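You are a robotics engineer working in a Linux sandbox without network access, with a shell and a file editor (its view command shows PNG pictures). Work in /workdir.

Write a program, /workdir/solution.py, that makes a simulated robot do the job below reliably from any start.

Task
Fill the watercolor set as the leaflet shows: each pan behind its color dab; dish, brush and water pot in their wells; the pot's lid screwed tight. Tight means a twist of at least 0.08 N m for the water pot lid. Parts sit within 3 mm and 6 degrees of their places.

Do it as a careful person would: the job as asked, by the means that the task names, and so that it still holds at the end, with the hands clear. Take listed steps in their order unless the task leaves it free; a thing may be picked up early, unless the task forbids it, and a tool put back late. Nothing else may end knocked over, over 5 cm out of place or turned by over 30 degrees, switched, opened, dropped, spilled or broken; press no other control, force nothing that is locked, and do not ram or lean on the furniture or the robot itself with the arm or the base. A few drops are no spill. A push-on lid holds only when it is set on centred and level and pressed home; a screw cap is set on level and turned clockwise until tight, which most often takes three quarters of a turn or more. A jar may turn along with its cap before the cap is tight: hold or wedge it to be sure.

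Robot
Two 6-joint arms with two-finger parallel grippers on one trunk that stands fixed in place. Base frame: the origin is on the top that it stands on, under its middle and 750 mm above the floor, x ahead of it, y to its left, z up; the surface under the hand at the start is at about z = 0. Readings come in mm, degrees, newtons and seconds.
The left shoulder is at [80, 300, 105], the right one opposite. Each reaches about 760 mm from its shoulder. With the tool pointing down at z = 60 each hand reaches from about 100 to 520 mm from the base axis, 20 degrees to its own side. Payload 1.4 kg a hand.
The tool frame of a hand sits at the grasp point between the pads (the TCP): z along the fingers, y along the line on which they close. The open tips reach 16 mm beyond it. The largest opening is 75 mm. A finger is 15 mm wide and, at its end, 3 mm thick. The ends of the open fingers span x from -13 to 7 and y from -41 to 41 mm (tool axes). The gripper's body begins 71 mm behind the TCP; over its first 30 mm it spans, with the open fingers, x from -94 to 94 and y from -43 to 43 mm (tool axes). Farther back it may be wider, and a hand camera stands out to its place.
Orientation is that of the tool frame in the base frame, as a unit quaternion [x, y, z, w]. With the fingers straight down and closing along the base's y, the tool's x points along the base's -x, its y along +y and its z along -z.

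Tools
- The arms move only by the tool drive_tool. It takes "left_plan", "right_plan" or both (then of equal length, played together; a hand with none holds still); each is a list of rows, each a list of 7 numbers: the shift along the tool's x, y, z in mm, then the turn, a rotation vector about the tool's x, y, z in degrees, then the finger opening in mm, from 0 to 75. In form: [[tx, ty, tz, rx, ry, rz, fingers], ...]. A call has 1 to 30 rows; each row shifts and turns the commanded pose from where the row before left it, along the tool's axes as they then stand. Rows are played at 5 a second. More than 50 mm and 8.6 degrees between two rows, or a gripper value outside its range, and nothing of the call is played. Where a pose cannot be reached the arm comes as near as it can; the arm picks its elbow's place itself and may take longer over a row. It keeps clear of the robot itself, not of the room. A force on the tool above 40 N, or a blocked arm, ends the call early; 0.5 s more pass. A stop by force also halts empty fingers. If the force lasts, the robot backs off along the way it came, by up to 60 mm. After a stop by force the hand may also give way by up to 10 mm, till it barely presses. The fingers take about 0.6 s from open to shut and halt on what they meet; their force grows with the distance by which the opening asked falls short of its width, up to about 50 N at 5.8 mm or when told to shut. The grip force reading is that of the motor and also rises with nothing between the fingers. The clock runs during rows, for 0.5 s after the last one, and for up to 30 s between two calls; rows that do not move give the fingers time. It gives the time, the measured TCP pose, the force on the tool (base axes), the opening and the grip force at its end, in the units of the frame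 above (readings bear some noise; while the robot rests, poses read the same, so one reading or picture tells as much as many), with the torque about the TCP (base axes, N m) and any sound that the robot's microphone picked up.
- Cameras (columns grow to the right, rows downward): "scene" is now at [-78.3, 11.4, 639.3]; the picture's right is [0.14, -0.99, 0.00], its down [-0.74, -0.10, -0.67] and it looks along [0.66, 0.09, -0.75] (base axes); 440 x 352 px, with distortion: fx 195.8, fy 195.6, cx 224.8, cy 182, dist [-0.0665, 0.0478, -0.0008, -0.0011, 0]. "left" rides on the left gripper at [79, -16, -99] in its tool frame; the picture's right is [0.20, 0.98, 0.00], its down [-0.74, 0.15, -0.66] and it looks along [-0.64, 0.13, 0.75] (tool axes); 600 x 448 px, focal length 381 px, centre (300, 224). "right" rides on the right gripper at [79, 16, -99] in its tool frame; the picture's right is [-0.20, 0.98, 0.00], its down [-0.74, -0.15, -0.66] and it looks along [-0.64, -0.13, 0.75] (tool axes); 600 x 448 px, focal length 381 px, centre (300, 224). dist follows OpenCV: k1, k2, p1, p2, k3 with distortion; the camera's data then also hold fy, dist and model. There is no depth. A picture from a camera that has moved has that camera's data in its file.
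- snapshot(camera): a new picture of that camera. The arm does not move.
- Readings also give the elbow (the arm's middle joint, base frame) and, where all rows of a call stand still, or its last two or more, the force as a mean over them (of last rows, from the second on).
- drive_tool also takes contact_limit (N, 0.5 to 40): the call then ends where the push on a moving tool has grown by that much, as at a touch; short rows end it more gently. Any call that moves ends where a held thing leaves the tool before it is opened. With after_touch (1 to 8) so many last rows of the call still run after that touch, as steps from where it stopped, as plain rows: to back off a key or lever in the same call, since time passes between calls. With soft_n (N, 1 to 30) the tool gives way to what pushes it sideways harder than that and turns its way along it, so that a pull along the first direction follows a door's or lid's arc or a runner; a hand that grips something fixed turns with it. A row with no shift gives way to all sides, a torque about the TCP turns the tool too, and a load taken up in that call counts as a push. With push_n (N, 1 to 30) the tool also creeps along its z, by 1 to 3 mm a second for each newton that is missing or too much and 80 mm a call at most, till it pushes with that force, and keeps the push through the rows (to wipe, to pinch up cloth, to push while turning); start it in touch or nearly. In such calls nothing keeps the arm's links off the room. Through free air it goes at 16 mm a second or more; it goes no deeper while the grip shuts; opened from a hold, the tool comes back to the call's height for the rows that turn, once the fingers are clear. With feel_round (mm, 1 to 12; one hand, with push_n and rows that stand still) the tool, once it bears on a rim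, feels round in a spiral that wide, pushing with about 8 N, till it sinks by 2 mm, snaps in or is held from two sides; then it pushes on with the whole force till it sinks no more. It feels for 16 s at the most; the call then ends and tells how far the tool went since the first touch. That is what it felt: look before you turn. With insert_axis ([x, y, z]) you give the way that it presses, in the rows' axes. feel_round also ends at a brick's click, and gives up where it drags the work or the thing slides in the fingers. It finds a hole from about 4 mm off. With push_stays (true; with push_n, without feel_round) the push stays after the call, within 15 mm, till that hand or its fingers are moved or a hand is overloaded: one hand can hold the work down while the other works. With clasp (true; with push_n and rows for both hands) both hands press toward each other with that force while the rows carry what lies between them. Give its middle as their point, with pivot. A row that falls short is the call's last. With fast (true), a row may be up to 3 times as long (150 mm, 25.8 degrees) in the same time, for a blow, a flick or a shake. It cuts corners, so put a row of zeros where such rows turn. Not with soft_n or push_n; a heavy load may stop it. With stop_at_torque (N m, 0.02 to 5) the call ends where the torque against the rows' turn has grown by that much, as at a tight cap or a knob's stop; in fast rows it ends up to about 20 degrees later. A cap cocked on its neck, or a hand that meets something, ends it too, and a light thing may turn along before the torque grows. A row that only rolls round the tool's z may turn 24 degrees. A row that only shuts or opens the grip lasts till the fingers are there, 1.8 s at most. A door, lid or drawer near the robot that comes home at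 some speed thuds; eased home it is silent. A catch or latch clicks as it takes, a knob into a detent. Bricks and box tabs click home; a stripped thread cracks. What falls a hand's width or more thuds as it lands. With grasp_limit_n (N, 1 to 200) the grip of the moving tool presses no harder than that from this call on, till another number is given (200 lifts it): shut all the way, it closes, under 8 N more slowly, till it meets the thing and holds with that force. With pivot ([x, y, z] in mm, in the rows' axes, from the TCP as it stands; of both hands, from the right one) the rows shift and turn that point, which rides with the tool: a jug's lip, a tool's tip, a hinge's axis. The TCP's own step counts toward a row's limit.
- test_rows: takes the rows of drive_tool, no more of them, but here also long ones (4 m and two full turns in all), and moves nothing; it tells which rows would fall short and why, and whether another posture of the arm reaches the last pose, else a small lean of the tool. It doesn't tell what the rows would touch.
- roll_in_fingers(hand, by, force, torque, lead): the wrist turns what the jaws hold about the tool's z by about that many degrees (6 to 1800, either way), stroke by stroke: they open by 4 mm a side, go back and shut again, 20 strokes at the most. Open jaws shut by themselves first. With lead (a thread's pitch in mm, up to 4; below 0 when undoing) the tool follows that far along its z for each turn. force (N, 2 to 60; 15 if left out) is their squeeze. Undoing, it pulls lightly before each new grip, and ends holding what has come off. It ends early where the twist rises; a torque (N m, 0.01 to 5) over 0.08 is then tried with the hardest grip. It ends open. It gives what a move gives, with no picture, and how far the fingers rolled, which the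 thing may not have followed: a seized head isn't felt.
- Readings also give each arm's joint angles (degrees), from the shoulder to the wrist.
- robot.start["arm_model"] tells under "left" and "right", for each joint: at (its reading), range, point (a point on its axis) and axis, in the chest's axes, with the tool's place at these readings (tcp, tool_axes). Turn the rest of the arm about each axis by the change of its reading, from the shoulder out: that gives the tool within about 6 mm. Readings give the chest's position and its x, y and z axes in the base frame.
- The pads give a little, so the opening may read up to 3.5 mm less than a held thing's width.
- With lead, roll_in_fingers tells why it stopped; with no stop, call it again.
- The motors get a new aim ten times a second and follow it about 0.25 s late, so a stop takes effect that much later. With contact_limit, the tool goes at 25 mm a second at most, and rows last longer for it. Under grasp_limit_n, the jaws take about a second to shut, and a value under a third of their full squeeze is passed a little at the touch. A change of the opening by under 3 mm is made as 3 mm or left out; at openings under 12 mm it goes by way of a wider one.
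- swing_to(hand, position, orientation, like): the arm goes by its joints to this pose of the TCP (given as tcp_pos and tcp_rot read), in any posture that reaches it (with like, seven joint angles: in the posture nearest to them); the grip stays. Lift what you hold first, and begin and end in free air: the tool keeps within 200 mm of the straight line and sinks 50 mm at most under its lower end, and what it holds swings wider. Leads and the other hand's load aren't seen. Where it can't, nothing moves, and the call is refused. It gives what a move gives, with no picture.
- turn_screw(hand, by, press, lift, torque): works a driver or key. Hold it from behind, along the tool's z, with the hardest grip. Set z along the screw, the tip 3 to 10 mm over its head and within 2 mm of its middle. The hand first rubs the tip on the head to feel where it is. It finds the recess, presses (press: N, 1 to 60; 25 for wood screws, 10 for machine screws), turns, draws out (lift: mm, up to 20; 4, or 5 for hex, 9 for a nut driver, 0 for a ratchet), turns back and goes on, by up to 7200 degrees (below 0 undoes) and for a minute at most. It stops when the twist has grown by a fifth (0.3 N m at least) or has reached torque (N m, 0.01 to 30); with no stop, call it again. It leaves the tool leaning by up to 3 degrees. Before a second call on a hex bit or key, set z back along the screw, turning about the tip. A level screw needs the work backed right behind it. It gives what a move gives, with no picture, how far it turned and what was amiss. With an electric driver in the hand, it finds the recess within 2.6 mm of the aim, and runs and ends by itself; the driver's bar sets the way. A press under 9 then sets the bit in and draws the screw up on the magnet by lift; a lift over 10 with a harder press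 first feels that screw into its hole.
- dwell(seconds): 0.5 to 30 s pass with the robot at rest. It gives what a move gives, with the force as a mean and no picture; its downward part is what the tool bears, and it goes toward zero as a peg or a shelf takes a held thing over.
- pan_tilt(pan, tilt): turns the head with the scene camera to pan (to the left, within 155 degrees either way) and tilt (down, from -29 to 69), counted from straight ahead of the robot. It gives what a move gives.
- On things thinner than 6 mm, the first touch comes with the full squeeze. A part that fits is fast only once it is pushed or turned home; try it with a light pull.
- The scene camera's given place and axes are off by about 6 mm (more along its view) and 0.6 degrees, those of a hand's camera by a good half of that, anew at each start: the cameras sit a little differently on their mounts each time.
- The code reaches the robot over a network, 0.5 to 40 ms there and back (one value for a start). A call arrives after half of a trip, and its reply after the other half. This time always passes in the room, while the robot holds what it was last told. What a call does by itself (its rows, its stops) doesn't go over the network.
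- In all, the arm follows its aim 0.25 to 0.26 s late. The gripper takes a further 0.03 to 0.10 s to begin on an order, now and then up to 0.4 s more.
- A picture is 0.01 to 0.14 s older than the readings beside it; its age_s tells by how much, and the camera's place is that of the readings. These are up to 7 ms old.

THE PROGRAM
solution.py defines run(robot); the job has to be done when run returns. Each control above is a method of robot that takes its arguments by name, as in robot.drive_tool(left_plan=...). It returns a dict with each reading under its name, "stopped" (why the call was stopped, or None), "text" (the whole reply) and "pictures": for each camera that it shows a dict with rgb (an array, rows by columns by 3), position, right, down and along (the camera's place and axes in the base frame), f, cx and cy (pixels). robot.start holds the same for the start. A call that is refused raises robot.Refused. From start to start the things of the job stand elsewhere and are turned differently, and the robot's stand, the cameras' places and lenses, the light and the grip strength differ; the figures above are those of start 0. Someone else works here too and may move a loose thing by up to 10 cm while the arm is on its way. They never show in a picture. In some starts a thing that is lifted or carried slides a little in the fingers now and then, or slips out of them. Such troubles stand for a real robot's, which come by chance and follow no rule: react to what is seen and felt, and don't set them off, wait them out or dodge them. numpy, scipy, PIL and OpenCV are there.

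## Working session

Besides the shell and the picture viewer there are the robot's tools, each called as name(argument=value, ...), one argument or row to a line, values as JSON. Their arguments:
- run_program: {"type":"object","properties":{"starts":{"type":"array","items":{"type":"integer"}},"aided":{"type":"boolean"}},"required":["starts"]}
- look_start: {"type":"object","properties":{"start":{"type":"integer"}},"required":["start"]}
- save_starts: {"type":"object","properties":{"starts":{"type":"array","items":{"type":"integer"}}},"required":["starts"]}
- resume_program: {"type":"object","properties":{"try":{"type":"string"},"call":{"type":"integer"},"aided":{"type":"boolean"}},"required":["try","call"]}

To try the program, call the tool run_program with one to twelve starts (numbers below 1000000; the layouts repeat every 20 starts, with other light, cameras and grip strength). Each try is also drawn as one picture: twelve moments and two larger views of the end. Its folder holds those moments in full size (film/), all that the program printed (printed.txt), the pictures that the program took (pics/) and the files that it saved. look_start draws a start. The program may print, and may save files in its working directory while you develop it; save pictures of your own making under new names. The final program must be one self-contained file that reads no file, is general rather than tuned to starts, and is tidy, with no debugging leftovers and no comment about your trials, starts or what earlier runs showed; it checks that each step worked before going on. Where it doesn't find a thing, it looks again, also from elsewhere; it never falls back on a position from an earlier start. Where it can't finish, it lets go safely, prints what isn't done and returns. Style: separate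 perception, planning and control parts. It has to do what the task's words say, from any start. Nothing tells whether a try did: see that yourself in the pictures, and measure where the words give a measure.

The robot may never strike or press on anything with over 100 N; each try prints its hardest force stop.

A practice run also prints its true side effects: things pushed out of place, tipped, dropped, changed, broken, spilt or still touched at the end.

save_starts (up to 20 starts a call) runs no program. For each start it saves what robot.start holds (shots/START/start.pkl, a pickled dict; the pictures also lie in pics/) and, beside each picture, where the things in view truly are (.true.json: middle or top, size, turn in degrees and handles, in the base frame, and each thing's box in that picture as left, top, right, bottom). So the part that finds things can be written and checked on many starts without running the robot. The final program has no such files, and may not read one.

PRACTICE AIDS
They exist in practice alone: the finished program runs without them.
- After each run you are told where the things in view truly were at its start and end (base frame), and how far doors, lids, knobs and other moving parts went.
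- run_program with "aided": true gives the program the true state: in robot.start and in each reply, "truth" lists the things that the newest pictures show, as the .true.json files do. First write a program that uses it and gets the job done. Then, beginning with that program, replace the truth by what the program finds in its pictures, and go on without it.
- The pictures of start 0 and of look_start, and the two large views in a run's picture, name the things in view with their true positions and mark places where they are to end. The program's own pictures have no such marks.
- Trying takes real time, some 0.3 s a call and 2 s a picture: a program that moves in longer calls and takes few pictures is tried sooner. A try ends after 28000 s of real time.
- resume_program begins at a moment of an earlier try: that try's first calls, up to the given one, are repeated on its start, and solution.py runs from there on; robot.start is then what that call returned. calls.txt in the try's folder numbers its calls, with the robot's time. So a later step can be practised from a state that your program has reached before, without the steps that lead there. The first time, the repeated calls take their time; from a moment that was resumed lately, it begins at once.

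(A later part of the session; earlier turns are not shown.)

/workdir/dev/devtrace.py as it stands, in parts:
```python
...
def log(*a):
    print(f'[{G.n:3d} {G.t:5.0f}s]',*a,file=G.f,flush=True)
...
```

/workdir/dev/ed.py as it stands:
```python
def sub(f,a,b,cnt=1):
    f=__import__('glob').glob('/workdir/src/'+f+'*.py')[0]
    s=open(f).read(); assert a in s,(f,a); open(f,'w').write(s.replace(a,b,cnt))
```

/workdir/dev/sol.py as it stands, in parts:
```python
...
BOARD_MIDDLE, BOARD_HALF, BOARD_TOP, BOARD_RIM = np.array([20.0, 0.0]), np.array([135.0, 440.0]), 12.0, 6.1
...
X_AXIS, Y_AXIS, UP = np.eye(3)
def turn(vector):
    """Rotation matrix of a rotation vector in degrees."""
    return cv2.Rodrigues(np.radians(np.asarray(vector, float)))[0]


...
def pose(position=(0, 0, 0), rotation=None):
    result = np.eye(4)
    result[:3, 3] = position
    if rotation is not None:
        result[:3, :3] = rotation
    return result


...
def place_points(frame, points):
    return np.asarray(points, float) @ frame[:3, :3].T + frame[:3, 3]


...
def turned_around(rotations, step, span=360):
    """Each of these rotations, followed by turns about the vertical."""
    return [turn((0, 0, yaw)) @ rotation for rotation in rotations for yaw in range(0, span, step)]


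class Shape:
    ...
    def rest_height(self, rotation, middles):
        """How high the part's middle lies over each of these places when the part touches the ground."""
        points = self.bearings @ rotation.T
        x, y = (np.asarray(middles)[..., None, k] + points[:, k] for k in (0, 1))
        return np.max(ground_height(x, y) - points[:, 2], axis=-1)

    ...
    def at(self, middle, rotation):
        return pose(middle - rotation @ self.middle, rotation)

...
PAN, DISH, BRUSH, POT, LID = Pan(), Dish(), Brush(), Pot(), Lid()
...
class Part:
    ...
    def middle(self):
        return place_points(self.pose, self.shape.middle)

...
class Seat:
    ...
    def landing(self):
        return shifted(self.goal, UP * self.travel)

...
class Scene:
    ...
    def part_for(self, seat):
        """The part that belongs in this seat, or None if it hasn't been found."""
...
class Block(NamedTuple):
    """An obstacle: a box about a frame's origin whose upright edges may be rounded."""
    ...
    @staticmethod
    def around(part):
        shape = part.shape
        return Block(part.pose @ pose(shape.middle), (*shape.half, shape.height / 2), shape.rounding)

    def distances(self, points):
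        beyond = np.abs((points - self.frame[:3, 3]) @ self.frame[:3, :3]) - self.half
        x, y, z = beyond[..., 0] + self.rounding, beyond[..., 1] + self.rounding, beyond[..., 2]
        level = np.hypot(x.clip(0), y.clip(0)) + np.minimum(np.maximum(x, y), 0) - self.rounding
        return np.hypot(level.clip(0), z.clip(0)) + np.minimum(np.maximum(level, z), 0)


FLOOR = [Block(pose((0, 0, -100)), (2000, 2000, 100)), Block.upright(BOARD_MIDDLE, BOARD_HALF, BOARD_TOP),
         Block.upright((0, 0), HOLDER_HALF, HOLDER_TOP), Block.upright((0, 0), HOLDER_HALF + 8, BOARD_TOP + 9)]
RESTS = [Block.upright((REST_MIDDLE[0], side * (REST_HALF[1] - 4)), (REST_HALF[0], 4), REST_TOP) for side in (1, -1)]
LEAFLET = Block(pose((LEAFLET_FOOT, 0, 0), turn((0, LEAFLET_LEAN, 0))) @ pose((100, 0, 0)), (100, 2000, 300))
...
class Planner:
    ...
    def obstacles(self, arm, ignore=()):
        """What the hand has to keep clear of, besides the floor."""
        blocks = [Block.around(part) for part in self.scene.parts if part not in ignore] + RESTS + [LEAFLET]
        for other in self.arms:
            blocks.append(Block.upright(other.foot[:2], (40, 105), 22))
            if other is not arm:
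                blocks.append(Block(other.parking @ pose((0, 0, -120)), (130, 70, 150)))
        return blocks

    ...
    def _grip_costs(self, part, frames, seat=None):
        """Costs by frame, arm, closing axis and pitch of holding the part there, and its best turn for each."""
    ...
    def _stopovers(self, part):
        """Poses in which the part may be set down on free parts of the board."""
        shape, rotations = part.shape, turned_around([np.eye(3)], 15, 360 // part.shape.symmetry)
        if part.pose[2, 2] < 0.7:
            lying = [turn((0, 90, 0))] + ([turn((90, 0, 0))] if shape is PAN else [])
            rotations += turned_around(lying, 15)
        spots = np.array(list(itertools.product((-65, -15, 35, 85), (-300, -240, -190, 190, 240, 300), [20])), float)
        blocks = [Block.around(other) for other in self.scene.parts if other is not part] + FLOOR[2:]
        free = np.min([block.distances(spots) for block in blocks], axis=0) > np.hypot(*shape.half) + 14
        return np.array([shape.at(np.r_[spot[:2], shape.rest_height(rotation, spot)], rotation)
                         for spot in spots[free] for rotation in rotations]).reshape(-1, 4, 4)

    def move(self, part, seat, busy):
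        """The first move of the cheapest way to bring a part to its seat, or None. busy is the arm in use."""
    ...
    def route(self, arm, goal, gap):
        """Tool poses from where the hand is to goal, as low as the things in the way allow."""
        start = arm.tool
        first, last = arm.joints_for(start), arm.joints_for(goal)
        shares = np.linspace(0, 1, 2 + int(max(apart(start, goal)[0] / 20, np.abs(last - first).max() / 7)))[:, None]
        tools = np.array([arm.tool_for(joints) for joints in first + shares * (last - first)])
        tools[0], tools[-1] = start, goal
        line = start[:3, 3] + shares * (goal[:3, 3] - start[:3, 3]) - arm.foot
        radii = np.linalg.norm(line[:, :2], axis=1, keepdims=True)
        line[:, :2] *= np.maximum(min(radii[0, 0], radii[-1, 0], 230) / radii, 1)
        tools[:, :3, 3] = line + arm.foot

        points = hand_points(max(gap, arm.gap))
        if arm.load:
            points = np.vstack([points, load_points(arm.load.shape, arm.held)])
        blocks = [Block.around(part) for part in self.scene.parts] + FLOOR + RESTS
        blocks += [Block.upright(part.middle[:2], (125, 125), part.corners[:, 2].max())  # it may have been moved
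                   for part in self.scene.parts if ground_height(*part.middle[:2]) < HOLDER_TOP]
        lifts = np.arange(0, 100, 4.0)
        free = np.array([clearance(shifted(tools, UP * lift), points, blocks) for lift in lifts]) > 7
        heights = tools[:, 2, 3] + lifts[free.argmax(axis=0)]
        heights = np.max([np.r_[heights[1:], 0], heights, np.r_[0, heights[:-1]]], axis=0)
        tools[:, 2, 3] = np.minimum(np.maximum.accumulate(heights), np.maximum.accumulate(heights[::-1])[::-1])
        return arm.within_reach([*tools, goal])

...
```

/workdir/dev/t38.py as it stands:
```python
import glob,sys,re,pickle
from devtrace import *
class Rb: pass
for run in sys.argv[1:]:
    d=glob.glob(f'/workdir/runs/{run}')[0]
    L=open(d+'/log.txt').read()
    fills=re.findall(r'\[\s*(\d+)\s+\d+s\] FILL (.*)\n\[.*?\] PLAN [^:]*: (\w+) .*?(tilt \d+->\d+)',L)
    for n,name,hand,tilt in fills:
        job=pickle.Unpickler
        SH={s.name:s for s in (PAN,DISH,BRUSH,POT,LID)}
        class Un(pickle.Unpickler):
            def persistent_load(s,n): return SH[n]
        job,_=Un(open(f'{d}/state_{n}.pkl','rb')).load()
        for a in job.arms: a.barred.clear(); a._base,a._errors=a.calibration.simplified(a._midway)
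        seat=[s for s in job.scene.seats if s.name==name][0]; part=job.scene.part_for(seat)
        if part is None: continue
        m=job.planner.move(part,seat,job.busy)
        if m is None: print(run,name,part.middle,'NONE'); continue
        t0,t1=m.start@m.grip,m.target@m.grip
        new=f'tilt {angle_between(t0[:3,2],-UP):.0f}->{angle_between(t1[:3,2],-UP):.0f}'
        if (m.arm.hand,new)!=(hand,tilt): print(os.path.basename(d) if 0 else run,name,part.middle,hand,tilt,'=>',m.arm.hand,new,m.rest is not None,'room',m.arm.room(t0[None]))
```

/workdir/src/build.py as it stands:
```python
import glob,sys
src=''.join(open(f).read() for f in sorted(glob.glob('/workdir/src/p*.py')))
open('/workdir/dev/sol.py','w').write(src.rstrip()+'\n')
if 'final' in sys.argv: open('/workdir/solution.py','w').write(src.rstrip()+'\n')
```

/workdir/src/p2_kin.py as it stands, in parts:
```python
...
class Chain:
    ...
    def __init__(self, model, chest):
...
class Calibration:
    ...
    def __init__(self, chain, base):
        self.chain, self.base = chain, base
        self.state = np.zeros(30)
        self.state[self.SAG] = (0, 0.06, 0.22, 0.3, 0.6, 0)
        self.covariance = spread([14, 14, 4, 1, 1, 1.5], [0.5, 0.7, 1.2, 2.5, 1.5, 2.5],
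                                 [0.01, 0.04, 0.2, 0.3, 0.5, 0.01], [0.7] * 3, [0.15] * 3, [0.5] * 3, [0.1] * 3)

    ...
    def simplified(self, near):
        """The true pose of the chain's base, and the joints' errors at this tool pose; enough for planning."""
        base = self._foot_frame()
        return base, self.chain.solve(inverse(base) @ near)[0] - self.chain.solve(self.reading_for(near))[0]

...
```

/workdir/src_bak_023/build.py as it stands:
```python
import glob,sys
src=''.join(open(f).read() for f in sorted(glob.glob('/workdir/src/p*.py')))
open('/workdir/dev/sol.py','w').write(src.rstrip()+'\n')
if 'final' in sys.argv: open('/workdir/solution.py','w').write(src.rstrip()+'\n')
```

```bash
cd /workdir; cat src/p4*.py
```

```text
# ======================================================================================
# Perception: the parts
# ======================================================================================

def turned_around(rotations, step, span=360):
    """Each of these rotations, followed by turns about the vertical."""
    return [turn((0, 0, yaw)) @ rotation for rotation in rotations for yaw in range(0, span, step)]


class Shape:
    """A part's form in its own frame, whose origin is the middle of its underside."""
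    name = ""
    half, height, rounding = (0.0, 0.0), 0.0, 0.0  # an upright box whose upright edges are rounded
    symmetry = 1                                   # how many turns about z leave the part as it is
    axis = None                                    # the axis about which a turn doesn't show, if any
    grip_height, grip_force = 0.0, 20.0            # where and how hard the fingertips take it
    patch, tint_share = 40, 0.4                    # a patch this wide shows at least this share of its tint
    play = spread([1.5] * 3, [2.5] * 3)            # how far it may lie off when it is about in its seat
    mark, mark_contrast = None, 0.0                # an inner edge that tells its top from its underside

    def __init__(self):
        self.round = self.rounding > 0
        self.corners = (cylinder_corners(self.rounding, 0, self.height) if self.round
                        else box_corners(self.half, 0, self.height))
        self.middle = UP * self.height / 2
        self.bearings = np.vstack([(self.corners - self.middle) * (share, share, 1) for share in (1, 0.7, 0.35)])
        self.turns = [flat_pose(0, 0, 0, 360 * k / self.symmetry) for k in range(self.symmetry)]
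        self.upright = [np.eye(3)] if self.round else turned_around([np.eye(3)], 15, 360 // self.symmetry)
        self.unusual = (turned_around([turn((0, tilt, 0)) for tilt in (14, 26, 38)], 45)
                        + turned_around([turn((0, 90, 0))], 15, 180))
        self.flipped = pose(UP * self.height, turn((180, 0, 0)))

    def edges(self, eye):
        """The edges of the upright part, as seen from this point of its frame."""
        raise NotImplementedError

    def bare_edges(self, eye):
        """The edges that show however the part lies to the light."""
        if self.round:
            return cylinder_edges(self.rounding, 0.06 * self.height, 0.95 * self.height, eye, 44, True)
        return box_edges(self.half, 0, self.height, eye, 3, True)

    def model(self, frame):
        return self.edges if frame[2, 2] > 0.6 else self.bare_edges

    def edges_at(self, frame, eye):
        return self.model(frame)(place_points(inverse(frame), eye)).placed(frame)

    def tinted(self, tone):
        """Which of these colors (logarithms of their ratio to the board's) the part may have."""
        raise NotImplementedError

    def guesses(self, cells):
        """Lists of (place, rotation) to try for a patch of tinted cells: the usual poses first."""
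        return [[(cells.mean(axis=0), rotation) for rotation in group] for group in (self.upright, self.unusual)]

    def is_flipped(self, picture, frame):
        """Whether the picture plainly shows the other face than a part with this pose would."""
        if self.mark is None:
            return False
        view = place_points(inverse(frame), picture.eye) - self.middle
        expected = view[2] * (self.mark.points[0, 2] - self.middle[2]) > 0
        mark = self.mark.placed(frame if expected else frame @ self.flipped)
        mark = mark.select(picture.shows(mark.points))
        if abs(view[2]) - self.height / 2 < (view @ view) / 380 or len(mark.points) < 0.6 * len(self.mark.points):
            return False
        pixels, normals = picture.trace(mark)
        strengths = picture.crossings(pixels, normals, mark.change, 2)[1][:, 0]
        contrasts = strengths / (sample(picture.rgb, pixels).mean(axis=1) + 10)
        return (contrasts.clip(0, 0.15).mean() > self.mark_contrast) != expected

    def right_way_up(self, picture, fit):
        """The fit, turned over if the picture calls for that."""
        return fit_resting(picture, self, fit.pose @ self.flipped) if self.is_flipped(picture, fit.pose) else fit

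    def rest_height(self, rotation, middles):
        """How high the part's middle lies over each of these places when the part touches the ground."""
        points = self.bearings @ rotation.T
        x, y = (np.asarray(middles)[..., None, k] + points[:, k] for k in (0, 1))
        return np.max(ground_height(x, y) - points[:, 2], axis=-1)

    def nearest_turn(self, frame, other):
        """Of the poses that look like frame, the one that is turned least against other."""
        return max((frame @ step for step in self.turns), key=lambda option: np.sum(option[:3, :3] * other[:3, :3]))

    def apart(self, first, second):
        """Distance and angle between two poses, as far as they can be told apart."""
        distance = np.linalg.norm(place_points(first, self.middle) - place_points(second, self.middle))
        if self.axis is None:
            return distance, apart(self.nearest_turn(first, second), second)[1]
        return distance, angle_between(first[:3, self.axis], second[:3, self.axis])

    def at(self, middle, rotation):
        return pose(middle - rotation @ self.middle, rotation)

    def resting_on_ray(self, picture, pixel, rotation):
        """The nearest pose with this rotation that touches the ground and has its middle at this pixel."""
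        middles = picture.on_plane(pixel, np.arange(65.0, 0, -1)[:, None])
        heights = self.rest_height(rotation, middles)
        first = np.argmax(heights >= middles[:, 2])
        return self.at(picture.on_plane(pixel, min(heights[first], middles[first, 2] + 1)), rotation)


def whitish(tone):
    return (tone.min(axis=-1) > 0.25) & (np.abs(tone[..., 0] - tone[..., 2] - 0.12) < 0.25)


class Pan(Shape):
    name, half, height, symmetry, grip_height = "pan", (16.0, 11.0), 14.0, 2, 9.5
    patch, tint_share = 36, 0.07
    RIM, PAINT = rectangle_edges((0, 0), half, 13.5, -WHITER, 3), rectangle_edges((0, 0), (14.7, 9.7), 13.85, WHITER, 3)
    mark, mark_contrast = PAINT, 0.048

    def __init__(self):
        super().__init__()
        self.unusual = (turned_around([turn((22, 0, 0)), turn((0, 22, 0)), turn((68, 0, 0))], 15)
                        + turned_around([turn((90, 0, 0)), turn((0, 90, 0))], 15, 180))

    def edges(self, eye):
        outline = box_edges(self.half, 0.3, 13.5, eye, 4)
        if unit(eye - UP * self.height)[2] < 0.2:
            return outline
        grazed = (eye[2] - self.height) / (eye @ eye) < 1 / 300  # the far rim is then too thin to be seen
        rims = [rim.select(rim.outward @ unit(eye) > (-0.35 if grazed else -1)) for rim in (self.RIM, self.PAINT)]
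        return Edges.join([outline.select((outline.points[:, 2] < 13) | grazed), *rims])

    def tinted(self, tone):
        return whitish(tone)


class Dish(Shape):
    name, half, height, rounding, symmetry, grip_height = "dish", (26.0, 26.0), 15.0, 26.0, 24, 9.0
    axis = 2
    mark, mark_contrast = ring_edges((0, 0), 22.9, 14.3, BRIGHTER, 20), 0.014

    def edges(self, eye):
        outline = cylinder_edges(25.95, 0.8, 14.2, eye, 44)
        return Edges.join([outline, self.mark]) if unit(eye - UP * self.height)[2] > 0.15 else outline

    def tinted(self, tone):
        return whitish(tone)


class Lid(Shape):
    name, half, height, rounding, symmetry, grip_height = "lid", (16.5, 16.5), 12.0, 16.5, 24, 5.0
    axis, grip_force = 2, 35.0
    patch, tint_share = 26, 0.5
    play = spread([0.4, 0.4, 4], [2] * 3)
    TOP = ring_edges((0, 0), 16.15, 11.15, -BRIGHTER, 30)
    mark, mark_contrast = ring_edges((0, 0), 13.6, 0.2, BRIGHTER, 20), 0.08

    def edges(self, eye):
        outline = cylinder_edges(16.33, 0.25, 11.45, eye, 44)
        return Edges.join([outline, self.TOP.select((self.TOP.outward @ unit(eye) > 0.3) & (eye[2] > 30))])

    def tinted(self, tone):
        return (tone[..., 1] < -0.12) & (tone[..., 0] - tone[..., 1] > 0.05) & (np.ptp(tone, axis=-1) < 0.35)


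class Pot(Shape):
    name, half, height, symmetry, grip_height = "water pot", (18.0, 18.0), 41.0, 4, 21.0
    tint_share = 0.33
    SHOULDER, NECK_RADIUS = 31.0, 12.4
    BODY, NECK = Solid(box_corners(half, 0, SHOULDER), -0.5), Solid(cylinder_corners(NECK_RADIUS, SHOULDER, 41), 0.5)
    MOUTH = Edges.join([ring_edges((0, 0), 9.4, 40.2, BRIGHTER, 22), ring_edges((0, 0), 12.4, 40.2, ANY_CHANGE, 16)])

    def __init__(self):
        super().__init__()
        self.unusual = turned_around([turn((0, tilt, 0)) for tilt in (25, 65, 90, 115)], 15)

    def bare_edges(self, eye):
        return self.edges(eye, True)

    def edges(self, eye, creases=False):
        body = box_edges(self.half, 0, self.SHOULDER, eye, 3, creases)
        neck = cylinder_edges(self.NECK_RADIUS, self.SHOULDER, self.height, eye, 16)
        neck = self.MOUTH if unit(eye - UP * self.height)[2] > 0.25 else neck.select(neck.points[:, 2] > self.SHOULDER)
        return Edges.join([body.select(in_sight(body.points, eye, [self.NECK])),
                           neck.select(in_sight(neck.points, eye, [self.BODY]))])

    def right_way_up(self, picture, fit):
        """The body is nearly a cube, so the neck is tried on each of its faces."""
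        if fit.pose[2, 2] > 0.99 and fit.support > 0.85:
            return fit
        body, fits = pose(UP * self.SHOULDER / 2), []
        for vector in ((90, 0, 0), (-90, 0, 0), (0, 90, 0), (0, -90, 0), (180, 0, 0)):
            other = fit.pose @ body @ pose(rotation=turn(vector)) @ inverse(body)
            pixel = picture.project(place_points(other, self.middle))
            fits.append(fit_resting(picture, self, self.resting_on_ray(picture, pixel, other[:3, :3])))
        best = max(fits, key=lambda other: other.merit)
        return best if best.merit > fit.merit + 1 else fit

    def tinted(self, tone):
        red, green, blue = np.moveaxis(tone, -1, 0)
        return (green - red > 0.02) & (blue - red > 0.12) & (np.abs(blue - green - 0.17) < 0.13)


class Brush(Shape):
    """Lies along its x axis, with the hairs toward +x."""
    name, half, height, grip_height = "brush", (70.0, 4.0), 8.0, 3.5
    axis, tint_share = 0, 0.13
    play = spread([0.6, 4, 0.5], [0.5] * 3)
    FROM_SHAFT = pose((0, 0, 4), turn((0, 90, 0)))

    def __init__(self):
        super().__init__()
        self.bearings[:, 1] = 0
        self.flipped = flat_pose(-40, 0, 0, 180)  # end for end, with the handle where it was

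    def guesses(self, cells):
        along = np.r_[cv2.fitLine(cells[:, :2].astype(np.float32), cv2.DIST_HUBER, 0, 0.1, 0.01)[:2, 0], 0]
        yaw = np.degrees(np.arctan2(along[1], along[0]))
        rotations = [turn((0, 0, yaw + extra)) for extra in (-3, 0, 3, 177, 180, 183)]
        return [[(cells.mean(axis=0) + rotation[:, 0] * offset, rotation)
                 for rotation in rotations for offset in (-20, 0, 20, 40, 60)]]

    def edges(self, eye):
        eye = place_points(inverse(self.FROM_SHAFT), eye)
        pieces = [cone_sides((3.8, 3.8), (-70, 30), eye, YELLOWER, 24),
                  cone_sides((3.9, 3.4), (30, 52), eye, ANY_CHANGE, 4),
                  cone_sides((3.1, 0.5), (58, 70), eye, ANY_CHANGE, 3)]
        for z, radius, change in ((-69.7, 3.8, -YELLOWER), (30, 4.0, BRIGHTER), (52.1, 3.4, -WHITER)):
            ring = ring_edges((0, 0), radius, z, change, 16)
            facing = ring.outward @ unit(eye * (1, 1, 0)) * (-1 if eye[2] < z < 0 else 1)
            pieces.append(ring._replace(outward=np.tile(UP, (16, 1))).select(facing > 0.6))
        return Edges.join(pieces).placed(self.FROM_SHAFT)

    bare_edges = edges

    def is_flipped(self, picture, frame):
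        """Whether the picture plainly shows the head at the handle's other end, or none at this one."""
        here, there = (self._head_contrast(picture, option) for option in (frame, frame @ self.flipped))
        return here < 0.4 * there or (here < 0.11 and not there < 0.11)

    def _head_contrast(self, picture, frame):
        """How much ferrule and hairs stand out from what lies on either side, or NaN if they are hidden."""
        line = place_points(frame, self.middle + np.outer(np.arange(34, 63, 2), X_AXIS))
        aside = unit(np.cross(frame[:3, 0], line - picture.eye))
        rows = line[:, None] + aside[:, None] * np.array([-7.5, -1.5, 0, 1.5, 7.5])[:, None]
        rows = rows[picture.shows(rows.reshape(-1, 3)).reshape(-1, 5).all(axis=1)]
        if len(rows) < 7:
            return np.nan
        colors = np.log(sample(picture.rgb, picture.project(rows)) + 10)
        contrasts = np.linalg.norm(colors[:, [0, -1]] - colors[:, 1:-1].mean(axis=1, keepdims=True), axis=2)
        return np.percentile(contrasts.min(axis=1), 70)

    def unrolled(self, frame):
        """The same pose of the shaft, with the frame's y axis level."""
        aside = unit(np.cross(UP, frame[:3, 0]))
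        return self.at(place_points(frame, self.middle), np.c_[frame[:3, 0], aside, np.cross(frame[:3, 0], aside)])

    def tinted(self, tone):
        return (tone[..., 2] - tone[..., 0] > 0.17) & (tone[..., 2] - tone[..., 1] > 0.2) & (tone[..., 1] < 0.35)


PAN, DISH, BRUSH, POT, LID = Pan(), Dish(), Brush(), Pot(), Lid()


class Ground:
    """A picture laid onto the work area, cell by cell, with its colors measured against the board's."""
    CELL, LEVEL, RANGE = 2.0, 20.0, 320.0
    GRAZING = 0.35  # a view that rises by less than this tells little
    POINTS = np.stack(np.meshgrid(np.arange(-220, 165, CELL), np.arange(-560, 560, CELL), [LEVEL], indexing="ij"),
                      axis=-1)[:, :, 0]

    def __init__(self, picture, board_color):
        self.picture = picture
        points = self.POINTS.reshape(-1, 3)
        shown = np.linalg.norm(points - picture.eye, axis=1) < self.RANGE
        shown[shown] = picture.shows(points[shown])
        self.shown = shown.reshape(self.POINTS.shape[:2])
        picture.blockers.append(HOLDER_SOLID)
        self.pixels = picture.project(self.POINTS)
        colors = sample(picture.rgb, self.pixels)
        behind = picture.on_plane(self.pixels, BOARD_TOP)[..., :2] - BOARD_MIDDLE
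        beyond = (np.abs(behind) - BOARD_HALF).max(axis=-1)
        on_mat = self.shown & (beyond < -10) & ((np.abs(self.POINTS[..., :2]) - HOLDER_HALF).max(axis=-1) > 25)
        self.board_color = np.median(colors[on_mat], axis=0) if on_mat.sum() > 500 else board_color
        self.tones = self.tone(colors)
        brightness = cv2.GaussianBlur(self.tones.mean(axis=-1), (0, 0), 0.8)
        rough = cv2.morphologyEx(brightness, cv2.MORPH_GRADIENT, np.ones((3, 3))) > 0.1
        rough &= (beyond > 16) & (cv2.erode(self.shown.astype(np.uint8), np.ones((7, 7))) > 0)
        rough = (cv2.dilate(rough.astype(np.uint8), np.ones((7, 7))) > 0) & (behind[..., 0] < BOARD_HALF[0])
        self.notable = (beyond < -3) | rough

    def tone(self, colors):
        return np.log((colors + 10) / (self.board_color + 10)).astype(np.float32)

    def covered_by(self, corners, margin):
        """The cells that a convex body hides."""
        feet = (self.picture.on_plane(self.picture.project(corners), self.LEVEL) - self.POINTS[0, 0]) / self.CELL
        hull = cv2.convexHull(feet[:, 1::-1].round().clip(-2000, 2000).astype(np.int32))
        mask = cv2.fillConvexPoly(np.zeros(self.shown.shape, np.uint8), hull, 1)
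        return cv2.polylines(mask, [hull], True, 1, int(2 * margin / self.CELL) + 1) > 0

    def hide(self, corners):
        """Takes a known body out of the search, along with what lies behind it."""
        self.shown &= ~self.covered_by(corners, 2)
        self.picture.blockers.append(Solid(corners, 0.5))

    def search(self, shape):
        """Yields the poses of the parts of this shape that the picture shows."""
        tinted = shape.tinted(self.tones) & (self.notable | (shape not in (PAN, DISH)))
        tinted &= unit(self.picture.eye - self.POINTS)[..., 2] > self.GRAZING
        for _ in range(24 if shape is PAN else 6):
            tinted &= self.shown
            share, around = (cv2.blur(tinted.astype(np.float32), (int(size * shape.patch / self.CELL),) * 2)
                             for size in (1, 2.2))
            if share.max() < shape.tint_share:
                return
            salience = np.where(share < shape.tint_share, -1, share - around * (shape is LID))
            peak = self.POINTS[np.unravel_index(salience.argmax(), share.shape)]
            near = np.linalg.norm(self.POINTS - peak, axis=-1) < 0.75 * shape.patch
            found = self._identify(shape, self.POINTS[near & tinted])
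            if found is None:
                tinted &= ~near
            else:
                yield found
                self.hide(place_points(found, shape.corners))

    def _identify(self, shape, cells):
        picture = self.picture
        radius = (0.6 if shape is DISH else 0.35) * shape.patch * picture.focal / np.linalg.norm(cells[0] - picture.eye)
        good, rival = [], 0.0  # an unusual pose has to fit clearly better than the usual ones did
        for group in shape.guesses(cells):
            ranked = []
            for place, rotation in group:
                guess = shape.resting_on_ray(picture, picture.project(place), rotation)
                edges = shape.edges_at(guess, picture.eye)
                shift, score = picture.best_shift(edges, radius, 2.5)
                ranked.append((score / np.sqrt(len(edges.points)), picture.project(place) + shift, rotation))
            ranked.sort(key=lambda guess: -guess[0])
            fits = [fit_resting(picture, shape, shape.resting_on_ray(picture, *guess[1:])) for guess in ranked[:4]]
            leaning = [fit for fit in fits if fit.support > 0.5 and fit.pose[2, 2] < 0.995]
            fits += [fit_resting(picture, shape, fit.pose) for fit in leaning]
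            fits = [shape.right_way_up(picture, fit) for fit in fits if fit.support > 0.45]
            good += [fit for fit in fits if self.bears_out(shape, fit) and fit.support > rival]
            if any(fit.pose[2, 2] > 0.6 for fit in good):
                break
            rival = 0.1 + max([fit.support for fit in fits if fit.pose[2, 2] > 0.6], default=0)
        return max(good, key=lambda fit: fit.merit).pose if good else None

    def bears_out(self, shape, fit, expected=None):
        """Whether a fit is well supported, shows enough of the part and has the part's tint. An unusual pose
        takes more proof, one that was expected less."""
        eye = place_points(inverse(fit.pose), self.picture.eye)
        flat = np.abs(fit.pose[2, :3]).max() > 0.99
        care = 0.0 if fit.pose[2, 2] > 0.99 else 0.04 if flat or shape is POT else 0.1
        least_count = ((0.7 if expected is None else 0.5) + care) * len(shape.model(fit.pose)(eye).points)
        if expected is not None and np.all(np.less(shape.apart(fit.pose, expected), (4, 6))):
            care = care / 2 - 0.06
        if fit.support < 0.7 + care or fit.weakest < 0.38 + care or fit.count < least_count:
            return False
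        if shape is PAN and not flat and unit(eye)[2] < 0.4:
            return False
        return self.has_tint(shape, fit.pose)

    def has_tint(self, shape, frame):
        covered = self.covered_by(place_points(frame, shape.corners), 0) & self.shown
        return shape.tinted(self.tones[covered]).sum() > 0.5 * shape.tint_share * covered.sum()

    def paint(self, frame, half):
        """The tone of a flat patch that lies in this frame's xy plane, or None if it is hidden."""
        grid = np.array(list(itertools.product(*[np.linspace(-h, h, 6) for h in half], [0.0])))
        facing = unit(self.picture.eye - frame[:3, 3]) @ frame[:3, 2] > 0.3
        color = self.picture.color_at(place_points(frame, grid)) if facing else None
        return None if color is None else self.tone(color)


def fit_part(picture, shape, guess, deviations, reaches=(8, 4, 2)):
    """Fits a shape whose middle may be shifted and turned by so much from where the guess has it."""
    def model(eye):
        edges = shape.model(guess)(eye + shape.middle)
        return edges._replace(points=edges.points - shape.middle)

    fit = fit_edges([(picture, model)], guess @ pose(shape.middle), deviations, reaches, swell=0.25)
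    return fit._replace(pose=fit.pose @ pose(-shape.middle))


def fit_resting(picture, shape, guess):
    """Fits a shape freely, then prefers the pose that lies flat on the ground if it fits as well."""
    free = fit_part(picture, shape, guess, spread([6, 6, 4], [7, 7, 10]), (10, 8, 4, 2))
    if shape is BRUSH:  # so thin that a picture hardly tells its distance
        frame = BRUSH.unrolled(free.pose)
        pixel = picture.project(place_points(frame, shape.middle))
        free = free._replace(pose=shape.resting_on_ray(picture, pixel, frame[:3, :3]))
    lowest = np.abs(free.pose[2, :3]).argmax()
    lean = np.cross(free.pose[:3, lowest] * np.sign(free.pose[2, lowest]), UP)
    if np.linalg.norm(lean) > 0.2:
        return free
    level = turn(unit(lean) * np.degrees(np.arcsin(np.linalg.norm(lean)))) @ free.pose[:3, :3]
    middle = place_points(free.pose, shape.middle)
    start = shape.resting_on_ray(picture, picture.project(middle), level)
    if np.linalg.norm(place_points(start, shape.middle) - middle) > 13:
        return free
    flat = fit_part(picture, shape, start, spread([4, 4, 0.3], [0.3, 0.3, 6]), (4, 2))
    return flat if flat.support > free.support - (0.08 if lowest == 2 else 0.15) else free
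```

```bash
cd /workdir; cat src/p5*.py
```

```text
# ======================================================================================
# Perception: what lies where
# ======================================================================================

class Tone:
    """A color that is averaged over pictures; close and steep views count most."""

    def __init__(self):
        self.total, self.weight = np.zeros(3), 0.0

    def add(self, ground, frame, half):
        tone = ground.paint(frame, half)
        if tone is not None:
            view = (ground.picture.eye - frame[:3, 3]) / 200
            weight = (view @ frame[:3, 2] / (view @ view)) ** 4
            self.total, self.weight = self.total + weight * tone, self.weight + weight

    def differs_from(self, other):
        if not (self.weight and other.weight):
            return 1.0
        first, second = (np.exp(0.7 * tone.total / tone.weight) for tone in (self, other))
        change = first / first.mean() - second / second.mean()
        return float(np.hypot(np.linalg.norm(change), 0.7 * np.log(first.mean() / second.mean())))


@dataclass(eq=False)
class Part:
    shape: Shape
    pose: np.ndarray
    range: float = np.inf  # from how far a picture has confirmed the pose
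    proven: bool = False   # whether more than one picture has shown the part
    paint: Tone = field(default_factory=Tone)

    @property
    def confirmed(self):
        return self.range < np.inf

    @property
    def middle(self):
        return place_points(self.pose, self.shape.middle)

    @property
    def corners(self):
        return place_points(self.pose, self.shape.corners)


@dataclass(eq=False)
class Seat:
    """Where a part belongs, and how deep it sinks in there."""
    name: str
    shape: Shape
    goal: np.ndarray
    depth: float
    travel: float = 0.0  # how much of the depth it has to be screwed down
    base: "Seat" = None  # the seat that has to be filled first
    dab: Tone = field(default_factory=Tone)

    @property
    def landing(self):
        return shifted(self.goal, UP * self.travel)

    def holds(self, frame):
        distance, angle = self.shape.apart(frame, self.goal)
        return distance < 2.3 and angle < 4.0

    def bears(self, frame):
        """Whether a part with this pose rests on the seat, be it screwed down or not."""
        offset = place_points(frame, self.shape.middle) - place_points(self.landing, self.shape.middle)
        level = self.shape.apart(frame, self.goal)[1] < 6
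        return level and np.hypot(*offset[:2]) < 3 and -self.travel - 3 < offset[2] < 2.5


def make_seats():
    """The seats in the leaflet's order."""
    def well(name, shape, middle, depth, yaw=0):
        return Seat(name, shape, flat_pose(*middle, HOLDER_TOP - depth, yaw), depth)

    seats = [well(f"pan {k % 6 + 1} of the {('back', 'front')[k // 6]} row", PAN, middle, PAN_WELL_DEPTH)
             for k, middle in enumerate(PAN_WELLS)]
    seats += [well("dish", DISH, DISH_WELL, DISH_WELL_DEPTH), well("brush", BRUSH, BRUSH_WELL, BRUSH_WELL_DEPTH, -90),
              well("water pot", POT, POT_WELL, POT_WELL_DEPTH)]
    pot = seats[-1]
    return seats + [Seat("lid", LID, shifted(pot.goal, UP * (POT.height - LID_DEPTH)), LID_DEPTH, LID_TRAVEL, pot)]


class Scene:
    """The parts that lie about or sit in their seats, as last seen."""
    SURE_RANGE = 270  # a part that is in full view this near is either recognized or gone

    def __init__(self):
        self.seats = make_seats()
        self.parts = []
        self.carried = []
        self.lost = []  # places where a part was last known to be

    def all_of(self, shape):
        return [part for part in self.parts + self.carried if part.shape is shape]

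    def is_missing(self, shape):
        return len(self.all_of(shape)) < sum(seat.shape is shape for seat in self.seats)

    def forget(self, part):
        self.parts.remove(part)
        if part.proven:
            self.lost.append(part.middle)

    def take(self, part):
        self.parts.remove(part)
        self.carried.append(part)

    def put(self, part, expected):
        self.carried.remove(part)
        self.parts.append(part)
        part.pose, part.range = expected, np.inf

    def part_for(self, seat):
        """The part that belongs in this seat, or None if it hasn't been found."""
        parts = self.all_of(seat.shape)
        if seat.shape is not PAN or not parts:
            return min(parts, key=lambda part: np.linalg.norm(part.middle), default=None)
        seats = [other for other in self.seats if other.shape is PAN]
        costs = np.array([[other.dab.differs_from(part.paint) ** 2 for part in parts] for other in seats])
        return {seats[i]: parts[j] for i, j in zip(*linear_sum_assignment(costs))}.get(seat)

    def seat_for(self, part):
        return max(self.seats, key=lambda seat: (self.part_for(seat) is part, seat.shape is part.shape))

    def is_filled(self, seat):
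        part = self.part_for(seat)
        return part is not None and part.confirmed and seat.holds(part.pose)

    def in_the_way(self, seat, part):
        """Another part that lies on the seat, or None."""
        middle, reach = seat.goal[:3, 3], np.abs(seat.goal[:2, :2] @ seat.shape.half) + 1
        for other in self.parts:
            points = np.vstack([other.corners + share * (other.middle - other.corners) for share in (0.15, 0.5, 1)])
            over = (np.abs(points - middle)[:, :2] < reach).all(axis=1) & (points[:, 2] > middle[2])
            if other is not part and over.any() and not self.seat_for(other).holds(other.pose):
                return other
        return None

    def solids(self, margin):
        return [HOLDER_SOLID] + [Solid(part.corners, margin) for part in self.parts]

    def observe(self, ground):
        """Brings the known parts up to date with a picture, and takes in those that are new in it."""
        eye, confirmed = ground.picture.eye, list(self.carried)
        for part in sorted(self.parts, key=lambda part: np.linalg.norm(part.middle - eye)):
            if self._check(ground, part):
                confirmed.append(part)
            if part in self.parts:
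                ground.hide(part.corners)
        for shape in (POT, DISH, LID, PAN, BRUSH):
            for found in ground.search(shape):
                part = Part(shape, found)
                self._read_paint(ground, part)
                unseen = [other for other in self.all_of(shape) if other not in confirmed]
                if unseen and not self.is_missing(shape):  # the one most like it may have been moved here
                    min(unseen, key=lambda other: other.paint.differs_from(part.paint)).range = np.inf
                self.parts.append(part)
                confirmed.append(part)
        for seat in self.seats:
            if seat.shape is PAN:
                seat.dab.add(ground, shifted(seat.goal, (DAB_OFFSET, 0, seat.depth)), np.multiply(DAB_HALF, 0.6))

    def _check(self, ground, part):
        """Measures a known part anew if the picture shows it well; forgets it if it is gone."""
        picture, shape = ground.picture, part.shape
        distance = np.linalg.norm(part.middle - picture.eye)
        points = shape.edges_at(part.pose, picture.eye).points
        points = points[points[:, 2] > ground_height(*part.middle[:2]) - 1]
        share = picture.shows(points).mean() if len(points) and distance < Ground.RANGE else 0
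        if share < 0.6:
            return False
        distance *= 2 if unit(picture.eye - part.middle)[2] < Ground.GRAZING else 1
        found = self._seated(ground, shape, part.pose)
        if found is None:
            fit = fit_resting(picture, shape, part.pose)
            if fit.support > 0.45:
                fit = shape.right_way_up(picture, fit)
            if not ground.bears_out(shape, fit, part.pose):
                plain_view = share > 0.75 and distance < min(self.SURE_RANGE, part.range + 80)
                if plain_view and not (fit.support > 0.55 and ground.has_tint(shape, fit.pose)):
                    self.forget(part)
                return False
            found = fit.pose
        if distance < part.range + 30:
            part.pose, part.range = found, distance
        self._read_paint(ground, part)
        part.proven = True
        return True

    def _seated(self, ground, shape, frame):
        """The part's pose if the picture shows it in the seat near this pose, else None."""
        for seat in self.seats:
            if seat.shape is shape and shape.apart(frame, seat.goal)[0] < 12:
                goal = shape.nearest_turn(seat.goal, frame)
                fit = fit_part(ground.picture, shape, goal, shape.play, (10, 6, 3, 2)[shape is not BRUSH:])
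                plain = fit.support > 0.7 and fit.count > 20 and ground.has_tint(shape, goal)
                if plain and not shape.is_flipped(ground.picture, fit.pose):
                    if seat.holds(fit.pose):
                        return goal
                    if shape is BRUSH:
                        return fit.pose
        return None

    @staticmethod
    def _read_paint(ground, part):
        if part.shape is PAN:
            part.paint.add(ground, part.pose @ pose(UP * PAN.height), (11, 6.5))
```

```bash
cd /workdir/dev; grep -n "Block.around" ../src/*.py; python3 - <<'E'
from ed import sub
sub('p4', """        self.middle = UP * self.height / 2
        self.bearings""", """        self.middle = UP * self.height / 2
        self.tiers = [(self.half, 0, self.height, self.rounding)]  # its bulk: half widths, bottom, top, rounding
        self.bearings""")
sub('p4', """        super().__init__()
        self.unusual = turned_around([turn((0, tilt, 0)) for tilt in (25, 65, 90, 115)], 15)
""", """        super().__init__()
        radius = self.NECK_RADIUS
        self.tiers = [(self.half, 0, self.SHOULDER, 0), ((radius, radius), self.SHOULDER, self.height, radius)]
        self.unusual = turned_around([turn((0, tilt, 0)) for tilt in (25, 65, 90, 115)], 15)
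""")
sub('p6', """    def around(part):
        shape = part.shape
        return Block(part.pose @ pose(shape.middle), (*shape.half, shape.height / 2), shape.rounding)
""", """    def around(parts):
        return [Block(part.pose @ pose(UP * (top + bottom) / 2), (*half, (top - bottom) / 2), rounding)
                for part in parts for half, bottom, top, rounding in part.shape.tiers]
""")
sub('p6', "blocks = [Block.around(part) for part in self.scene.parts if part not in ignore] + RESTS + [LEAFLET]",
 "blocks = Block.around(part for part in self.scene.parts if part not in ignore) + RESTS + [LEAFLET]")
sub('p6', "blocks = [Block.around(other) for other in self.scene.parts if other is not part] + FLOOR[2:]",
 "blocks = Block.around(other for other in self.scene.parts if other is not part) + FLOOR[2:]")
sub('p6', "blocks = [Block.around(part) for part in self.scene.parts] + FLOOR + RESTS", "blocks = Block.around(self.scene.parts) + FLOOR + RESTS")
E
cd ..; python3 src/build.py; cd dev; python3 t44.py 030_start146 | sed -n 11,16p; ls ../runs | grep -E '^0(2[6-9]|30|31|33)'
```

```text
../src/p6_plan.py:111:        blocks = [Block.around(part) for part in self.scene.parts if part not in ignore] + RESTS + [LEAFLET]
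../src/p6_plan.py:150:        blocks = [Block.around(other) for other in self.scene.parts if other is not part] + FLOOR[2:]
../src/p6_plan.py:206:        blocks = [Block.around(part) for part in self.scene.parts] + FLOOR + RESTS
pick [[inf inf inf inf inf inf inf inf inf]
 [2.9 1.8 0.9 0.1 0.  0.2 0.9 1.9 3.1]]
place [[inf inf inf inf 0.5 inf inf inf inf]
 [inf inf inf inf 0.5 inf inf inf inf]]
left pick room -48.84849858237425 -52.46429947075012 -54.47083739802292 [ 58.6  73.6  14.   94.9  89.9 166.8] [ 58.6  70.2  14.   98.3  89.9 166.7]
left place room 15.197308072651936 9.688507186240557 6.732848443914122 [38.9 25.3 84.9 72.8 90.1 99.5] [38.8 24.9 76.9 81.3 90.1 99.4]
026_start61
026_start62
026_start63
026_start65
027_start65
028_start65
029_start65
030_start141
030_start142
030_start143
030_start145
030_start146
030_start148
030_start149
030_start154
031_start2
033_start164
033_start168
```

```bash
cd /workdir/dev; (timeout 560 python3 t38.py 030_start141 030_start142 030_start143 030_start145 030_start146 033_start164 > /tmp/a.txt 2>&1 &) ; timeout 560 python3 t38.py 030_start148 030_start149 030_start154 031_start2 033_start168 026_start61 026_start62 026_start63 > /tmp/b.txt 2>&1; sleep 5; cat /tmp/a.txt /tmp/b.txt
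```

```text
030_start141 water pot [-152.6 -265.3   18. ] right tilt 20->50 => right tilt 30->50 True room [13.9]
030_start142 pan 4 of the back row [-65.1 190.1  18.9] left tilt 0->0 => left tilt 10->10 False room [3.1]
030_start142 dish [-138.6 -308.5   13.4] left tilt 15->0 => right tilt 15->0 False room [16.3]
030_start143 dish [-119.5 -300.4   18.2] left tilt 20->10 => right tilt 19->10 False room [14.3]
030_start145 pan 2 of the front row [  95.4 -190.4   19. ] left tilt 10->10 => left tilt 0->0 False room [2.8]
030_start145 lid [  38.3 -446.2   12.9] right tilt 27->10 => right tilt 36->0 False room [23.3]
030_start146 dish [-130.  -344.    15.3] right tilt 9->20 => right tilt 4->20 False room [3.5]
033_start164 pan 2 of the front row [  95.4 -190.4   19. ] left tilt 0->0 => left tilt 10->10 False room [10.]
030_start148 dish [-118.  -304.2   18.9] left tilt 16->20 => right tilt 21->10 False room [11.2]
030_start148 lid [ -18.9 -260.3   18. ] left tilt 0->0 => right tilt 0->0 False room [33.6]
030_start149 pan 3 of the back row [  15.5 -190.1   19. ] left tilt 10->10 => left tilt 0->0 False room [15.3]
030_start154 water pot [-162.7 -246.1   18. ] right tilt 10->10 => left tilt 0->0 True room [13.9]
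033_start168 dish [-118.4 -303.5   18.5] right tilt 22->10 => right tilt 21->10 False room [10.8]
033_start168 lid [ -19.  -260.3   18. ] left tilt 0->0 => right tilt 0->0 False room [33.4]
026_start63 pan 6 of the front row [ -12.  -236.7   27.8] left tilt 40->40 => left tilt 40->30 True room [38.2]
026_start63 lid [  88.5 -362.7   28.3] right tilt 33->40 => right tilt 25->50 True room [19.4]
```

```bash
cd /workdir/dev; cat > t45.py <<'E'
import glob,sys,re,pickle
from devtrace import *
rng=np.random.default_rng(1)
SH={s.name:s for s in (PAN,DISH,BRUSH,POT,LID)}
class Un(pickle.Unpickler):
    def persistent_load(s,n): return SH[n]
for run in sys.argv[1:]:
    d=glob.glob(f'/workdir/runs/{run}')[0]
    L=open(d+'/log.txt').read()
    fills=re.findall(r'\[\s*(\d+)\s+\d+s\] FILL (.*)',L)
    out=[];tot=0;worst=[]
    for n,name in fills:
        if name=='review': continue
        job,o=Un(open(f'{d}/state_{n}.pkl','rb')).load()
        for a in job.arms: a.barred.clear(); a._base,a._errors=a.calibration.simplified(a._midway)
        seat=[s for s in job.scene.seats if s.name==name][0]; part=job.scene.part_for(seat)
        if part is None: continue
        (place,),_=job.planner._grip_costs(part,seat.landing[None],seat)
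        worst.append((round(float(place.min()),1),name,int(np.isfinite(place).sum())))
        m0=part.middle.copy()
        for k in range(2 if part.shape is PAN else 5):
            for _ in range(50):
                a=rng.uniform(0,6.28); xy=m0[:2]+rng.uniform(30,100)*np.array([np.cos(a),np.sin(a)])
                R=turn((0,0,rng.uniform(-180,180) if part.shape is not BRUSH else -90+rng.uniform(-30,30)))
                mid=np.r_[xy,20]; mid[2]=part.shape.rest_height(R,mid)
                fr=part.shape.at(mid,R); pts=place_points(fr,part.shape.corners)
                others=Block.around(p for p in job.scene.parts if p is not part)+FLOOR[2:]+[LEAFLET]+RESTS*(part.shape is not BRUSH)
                if min(b.distances(np.vstack([pts,mid])).min() for b in others)>6 and (abs(xy-BOARD_MIDDLE)<BOARD_HALF-12).all(): break
            else: continue
            part.pose=fr; tot+=1
            if job.planner.move(part,seat,job.busy) is None: out.append((name,mid.round()))
    print(run,o,'none',len(out),'/',tot,out,'worst place',sorted(worst)[-3:],flush=True)
E
(timeout 560 python3 t45.py 030_start141 030_start142 030_start143 030_start145 030_start146 033_start164 > /tmp/a.txt 2>&1 &) ; timeout 560 python3 t45.py 030_start148 030_start149 030_start154 031_start2 033_start168 026_start61 026_start62 026_start63 > /tmp/b.txt 2>&1; sleep 5; cat /tmp/a.txt /tmp/b.txt
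```

```text
030_start141 [285. 120.   0.] none 1 / 42 [('brush', array([116.,  36.,  23.]))] worst place [(0.2, 'pan 6 of the back row', 15), (0.2, 'pan 6 of the front row', 17), (2.1, 'brush', 1)]
030_start142 [234.7 170.    0. ] none 3 / 42 [('brush', array([127.,  33.,  16.])), ('brush', array([104.,  30.,  16.])), ('brush', array([127., -40.,  16.]))] worst place [(0.2, 'pan 6 of the back row', 17), (0.2, 'pan 6 of the front row', 19), (2.1, 'brush', 1)]
030_start143 [285. 120.   0.] none 3 / 42 [('brush', array([106., -40.,  16.])), ('brush', array([132., -37.,  16.])), ('brush', array([132., -32.,  16.]))] worst place [(0.2, 'pan 6 of the front row', 18), (0.5, 'lid', 2), (2.1, 'brush', 1)]
030_start145 [284.7 120.    0. ] none 3 / 42 [('brush', array([106., -29.,  16.])), ('brush', array([129., -35.,  23.])), ('brush', array([135.,  35.,  23.]))] worst place [(0.2, 'pan 6 of the back row', 14), (0.2, 'pan 6 of the front row', 17), (2.1, 'brush', 1)]
030_start146 [284.7 120.    0. ] none 2 / 42 [('brush', array([102.,  38.,  16.])), ('brush', array([110.,  41.,  16.]))] worst place [(0.2, 'pan 6 of the front row', 18), (0.5, 'lid', 2), (2.1, 'brush', 1)]
033_start164 [284.7 120.    0. ] none 2 / 42 [('brush', array([110., -35.,  16.])), ('brush', array([103.,  27.,  16.]))] worst place [(0.2, 'pan 6 of the front row', 18), (0.3, 'lid', 2), (2.1, 'brush', 2)]
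030_start148 [285. 120.   0.] none 1 / 42 [('brush', array([116.,  36.,  23.]))] worst place [(0.2, 'pan 6 of the back row', 18), (0.2, 'pan 6 of the front row', 18), (2.1, 'brush', 1)]
030_start149 [285. 120.   0.] none 3 / 42 [('brush', array([127.,  33.,  16.])), ('brush', array([104.,  30.,  16.])), ('brush', array([127., -41.,  16.]))] worst place [(0.2, 'pan 6 of the back row', 16), (0.2, 'pan 6 of the front row', 18), (2.1, 'brush', 1)]
030_start154 [285. 170.   0.] none 2 / 42 [('brush', array([106., -40.,  16.])), ('brush', array([132., -37.,  16.]))] worst place [(0.2, 'pan 6 of the back row', 15), (0.2, 'pan 6 of the front row', 17), (2.1, 'brush', 2)]
031_start2 [285. 170.   0.] none 0 / 0 [] worst place []
033_start168 [285. 120.   0.] none 3 / 47 [('brush', array([124., -45.,  16.])), ('brush', array([142., -34.,  16.])), ('brush', array([122., -37.,  23.]))] worst place [(0.2, 'pan 6 of the front row', 18), (2.1, 'brush', 1), (2.1, 'brush', 1)]
026_start61 [285. 120.   0.] none 0 / 17 [] worst place [(0.1, 'water pot', 7), (0.2, 'lid', 2), (0.2, 'pan 2 of the back row', 12)]
026_start62 [285. 120.   0.] none 0 / 0 [] worst place []
026_start63 [285. 120.   0.] none 0 / 22 [] worst place [(0.2, 'pan 6 of the front row', 21), (0.5, 'lid', 2), (0.5, 'lid', 2)]
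```

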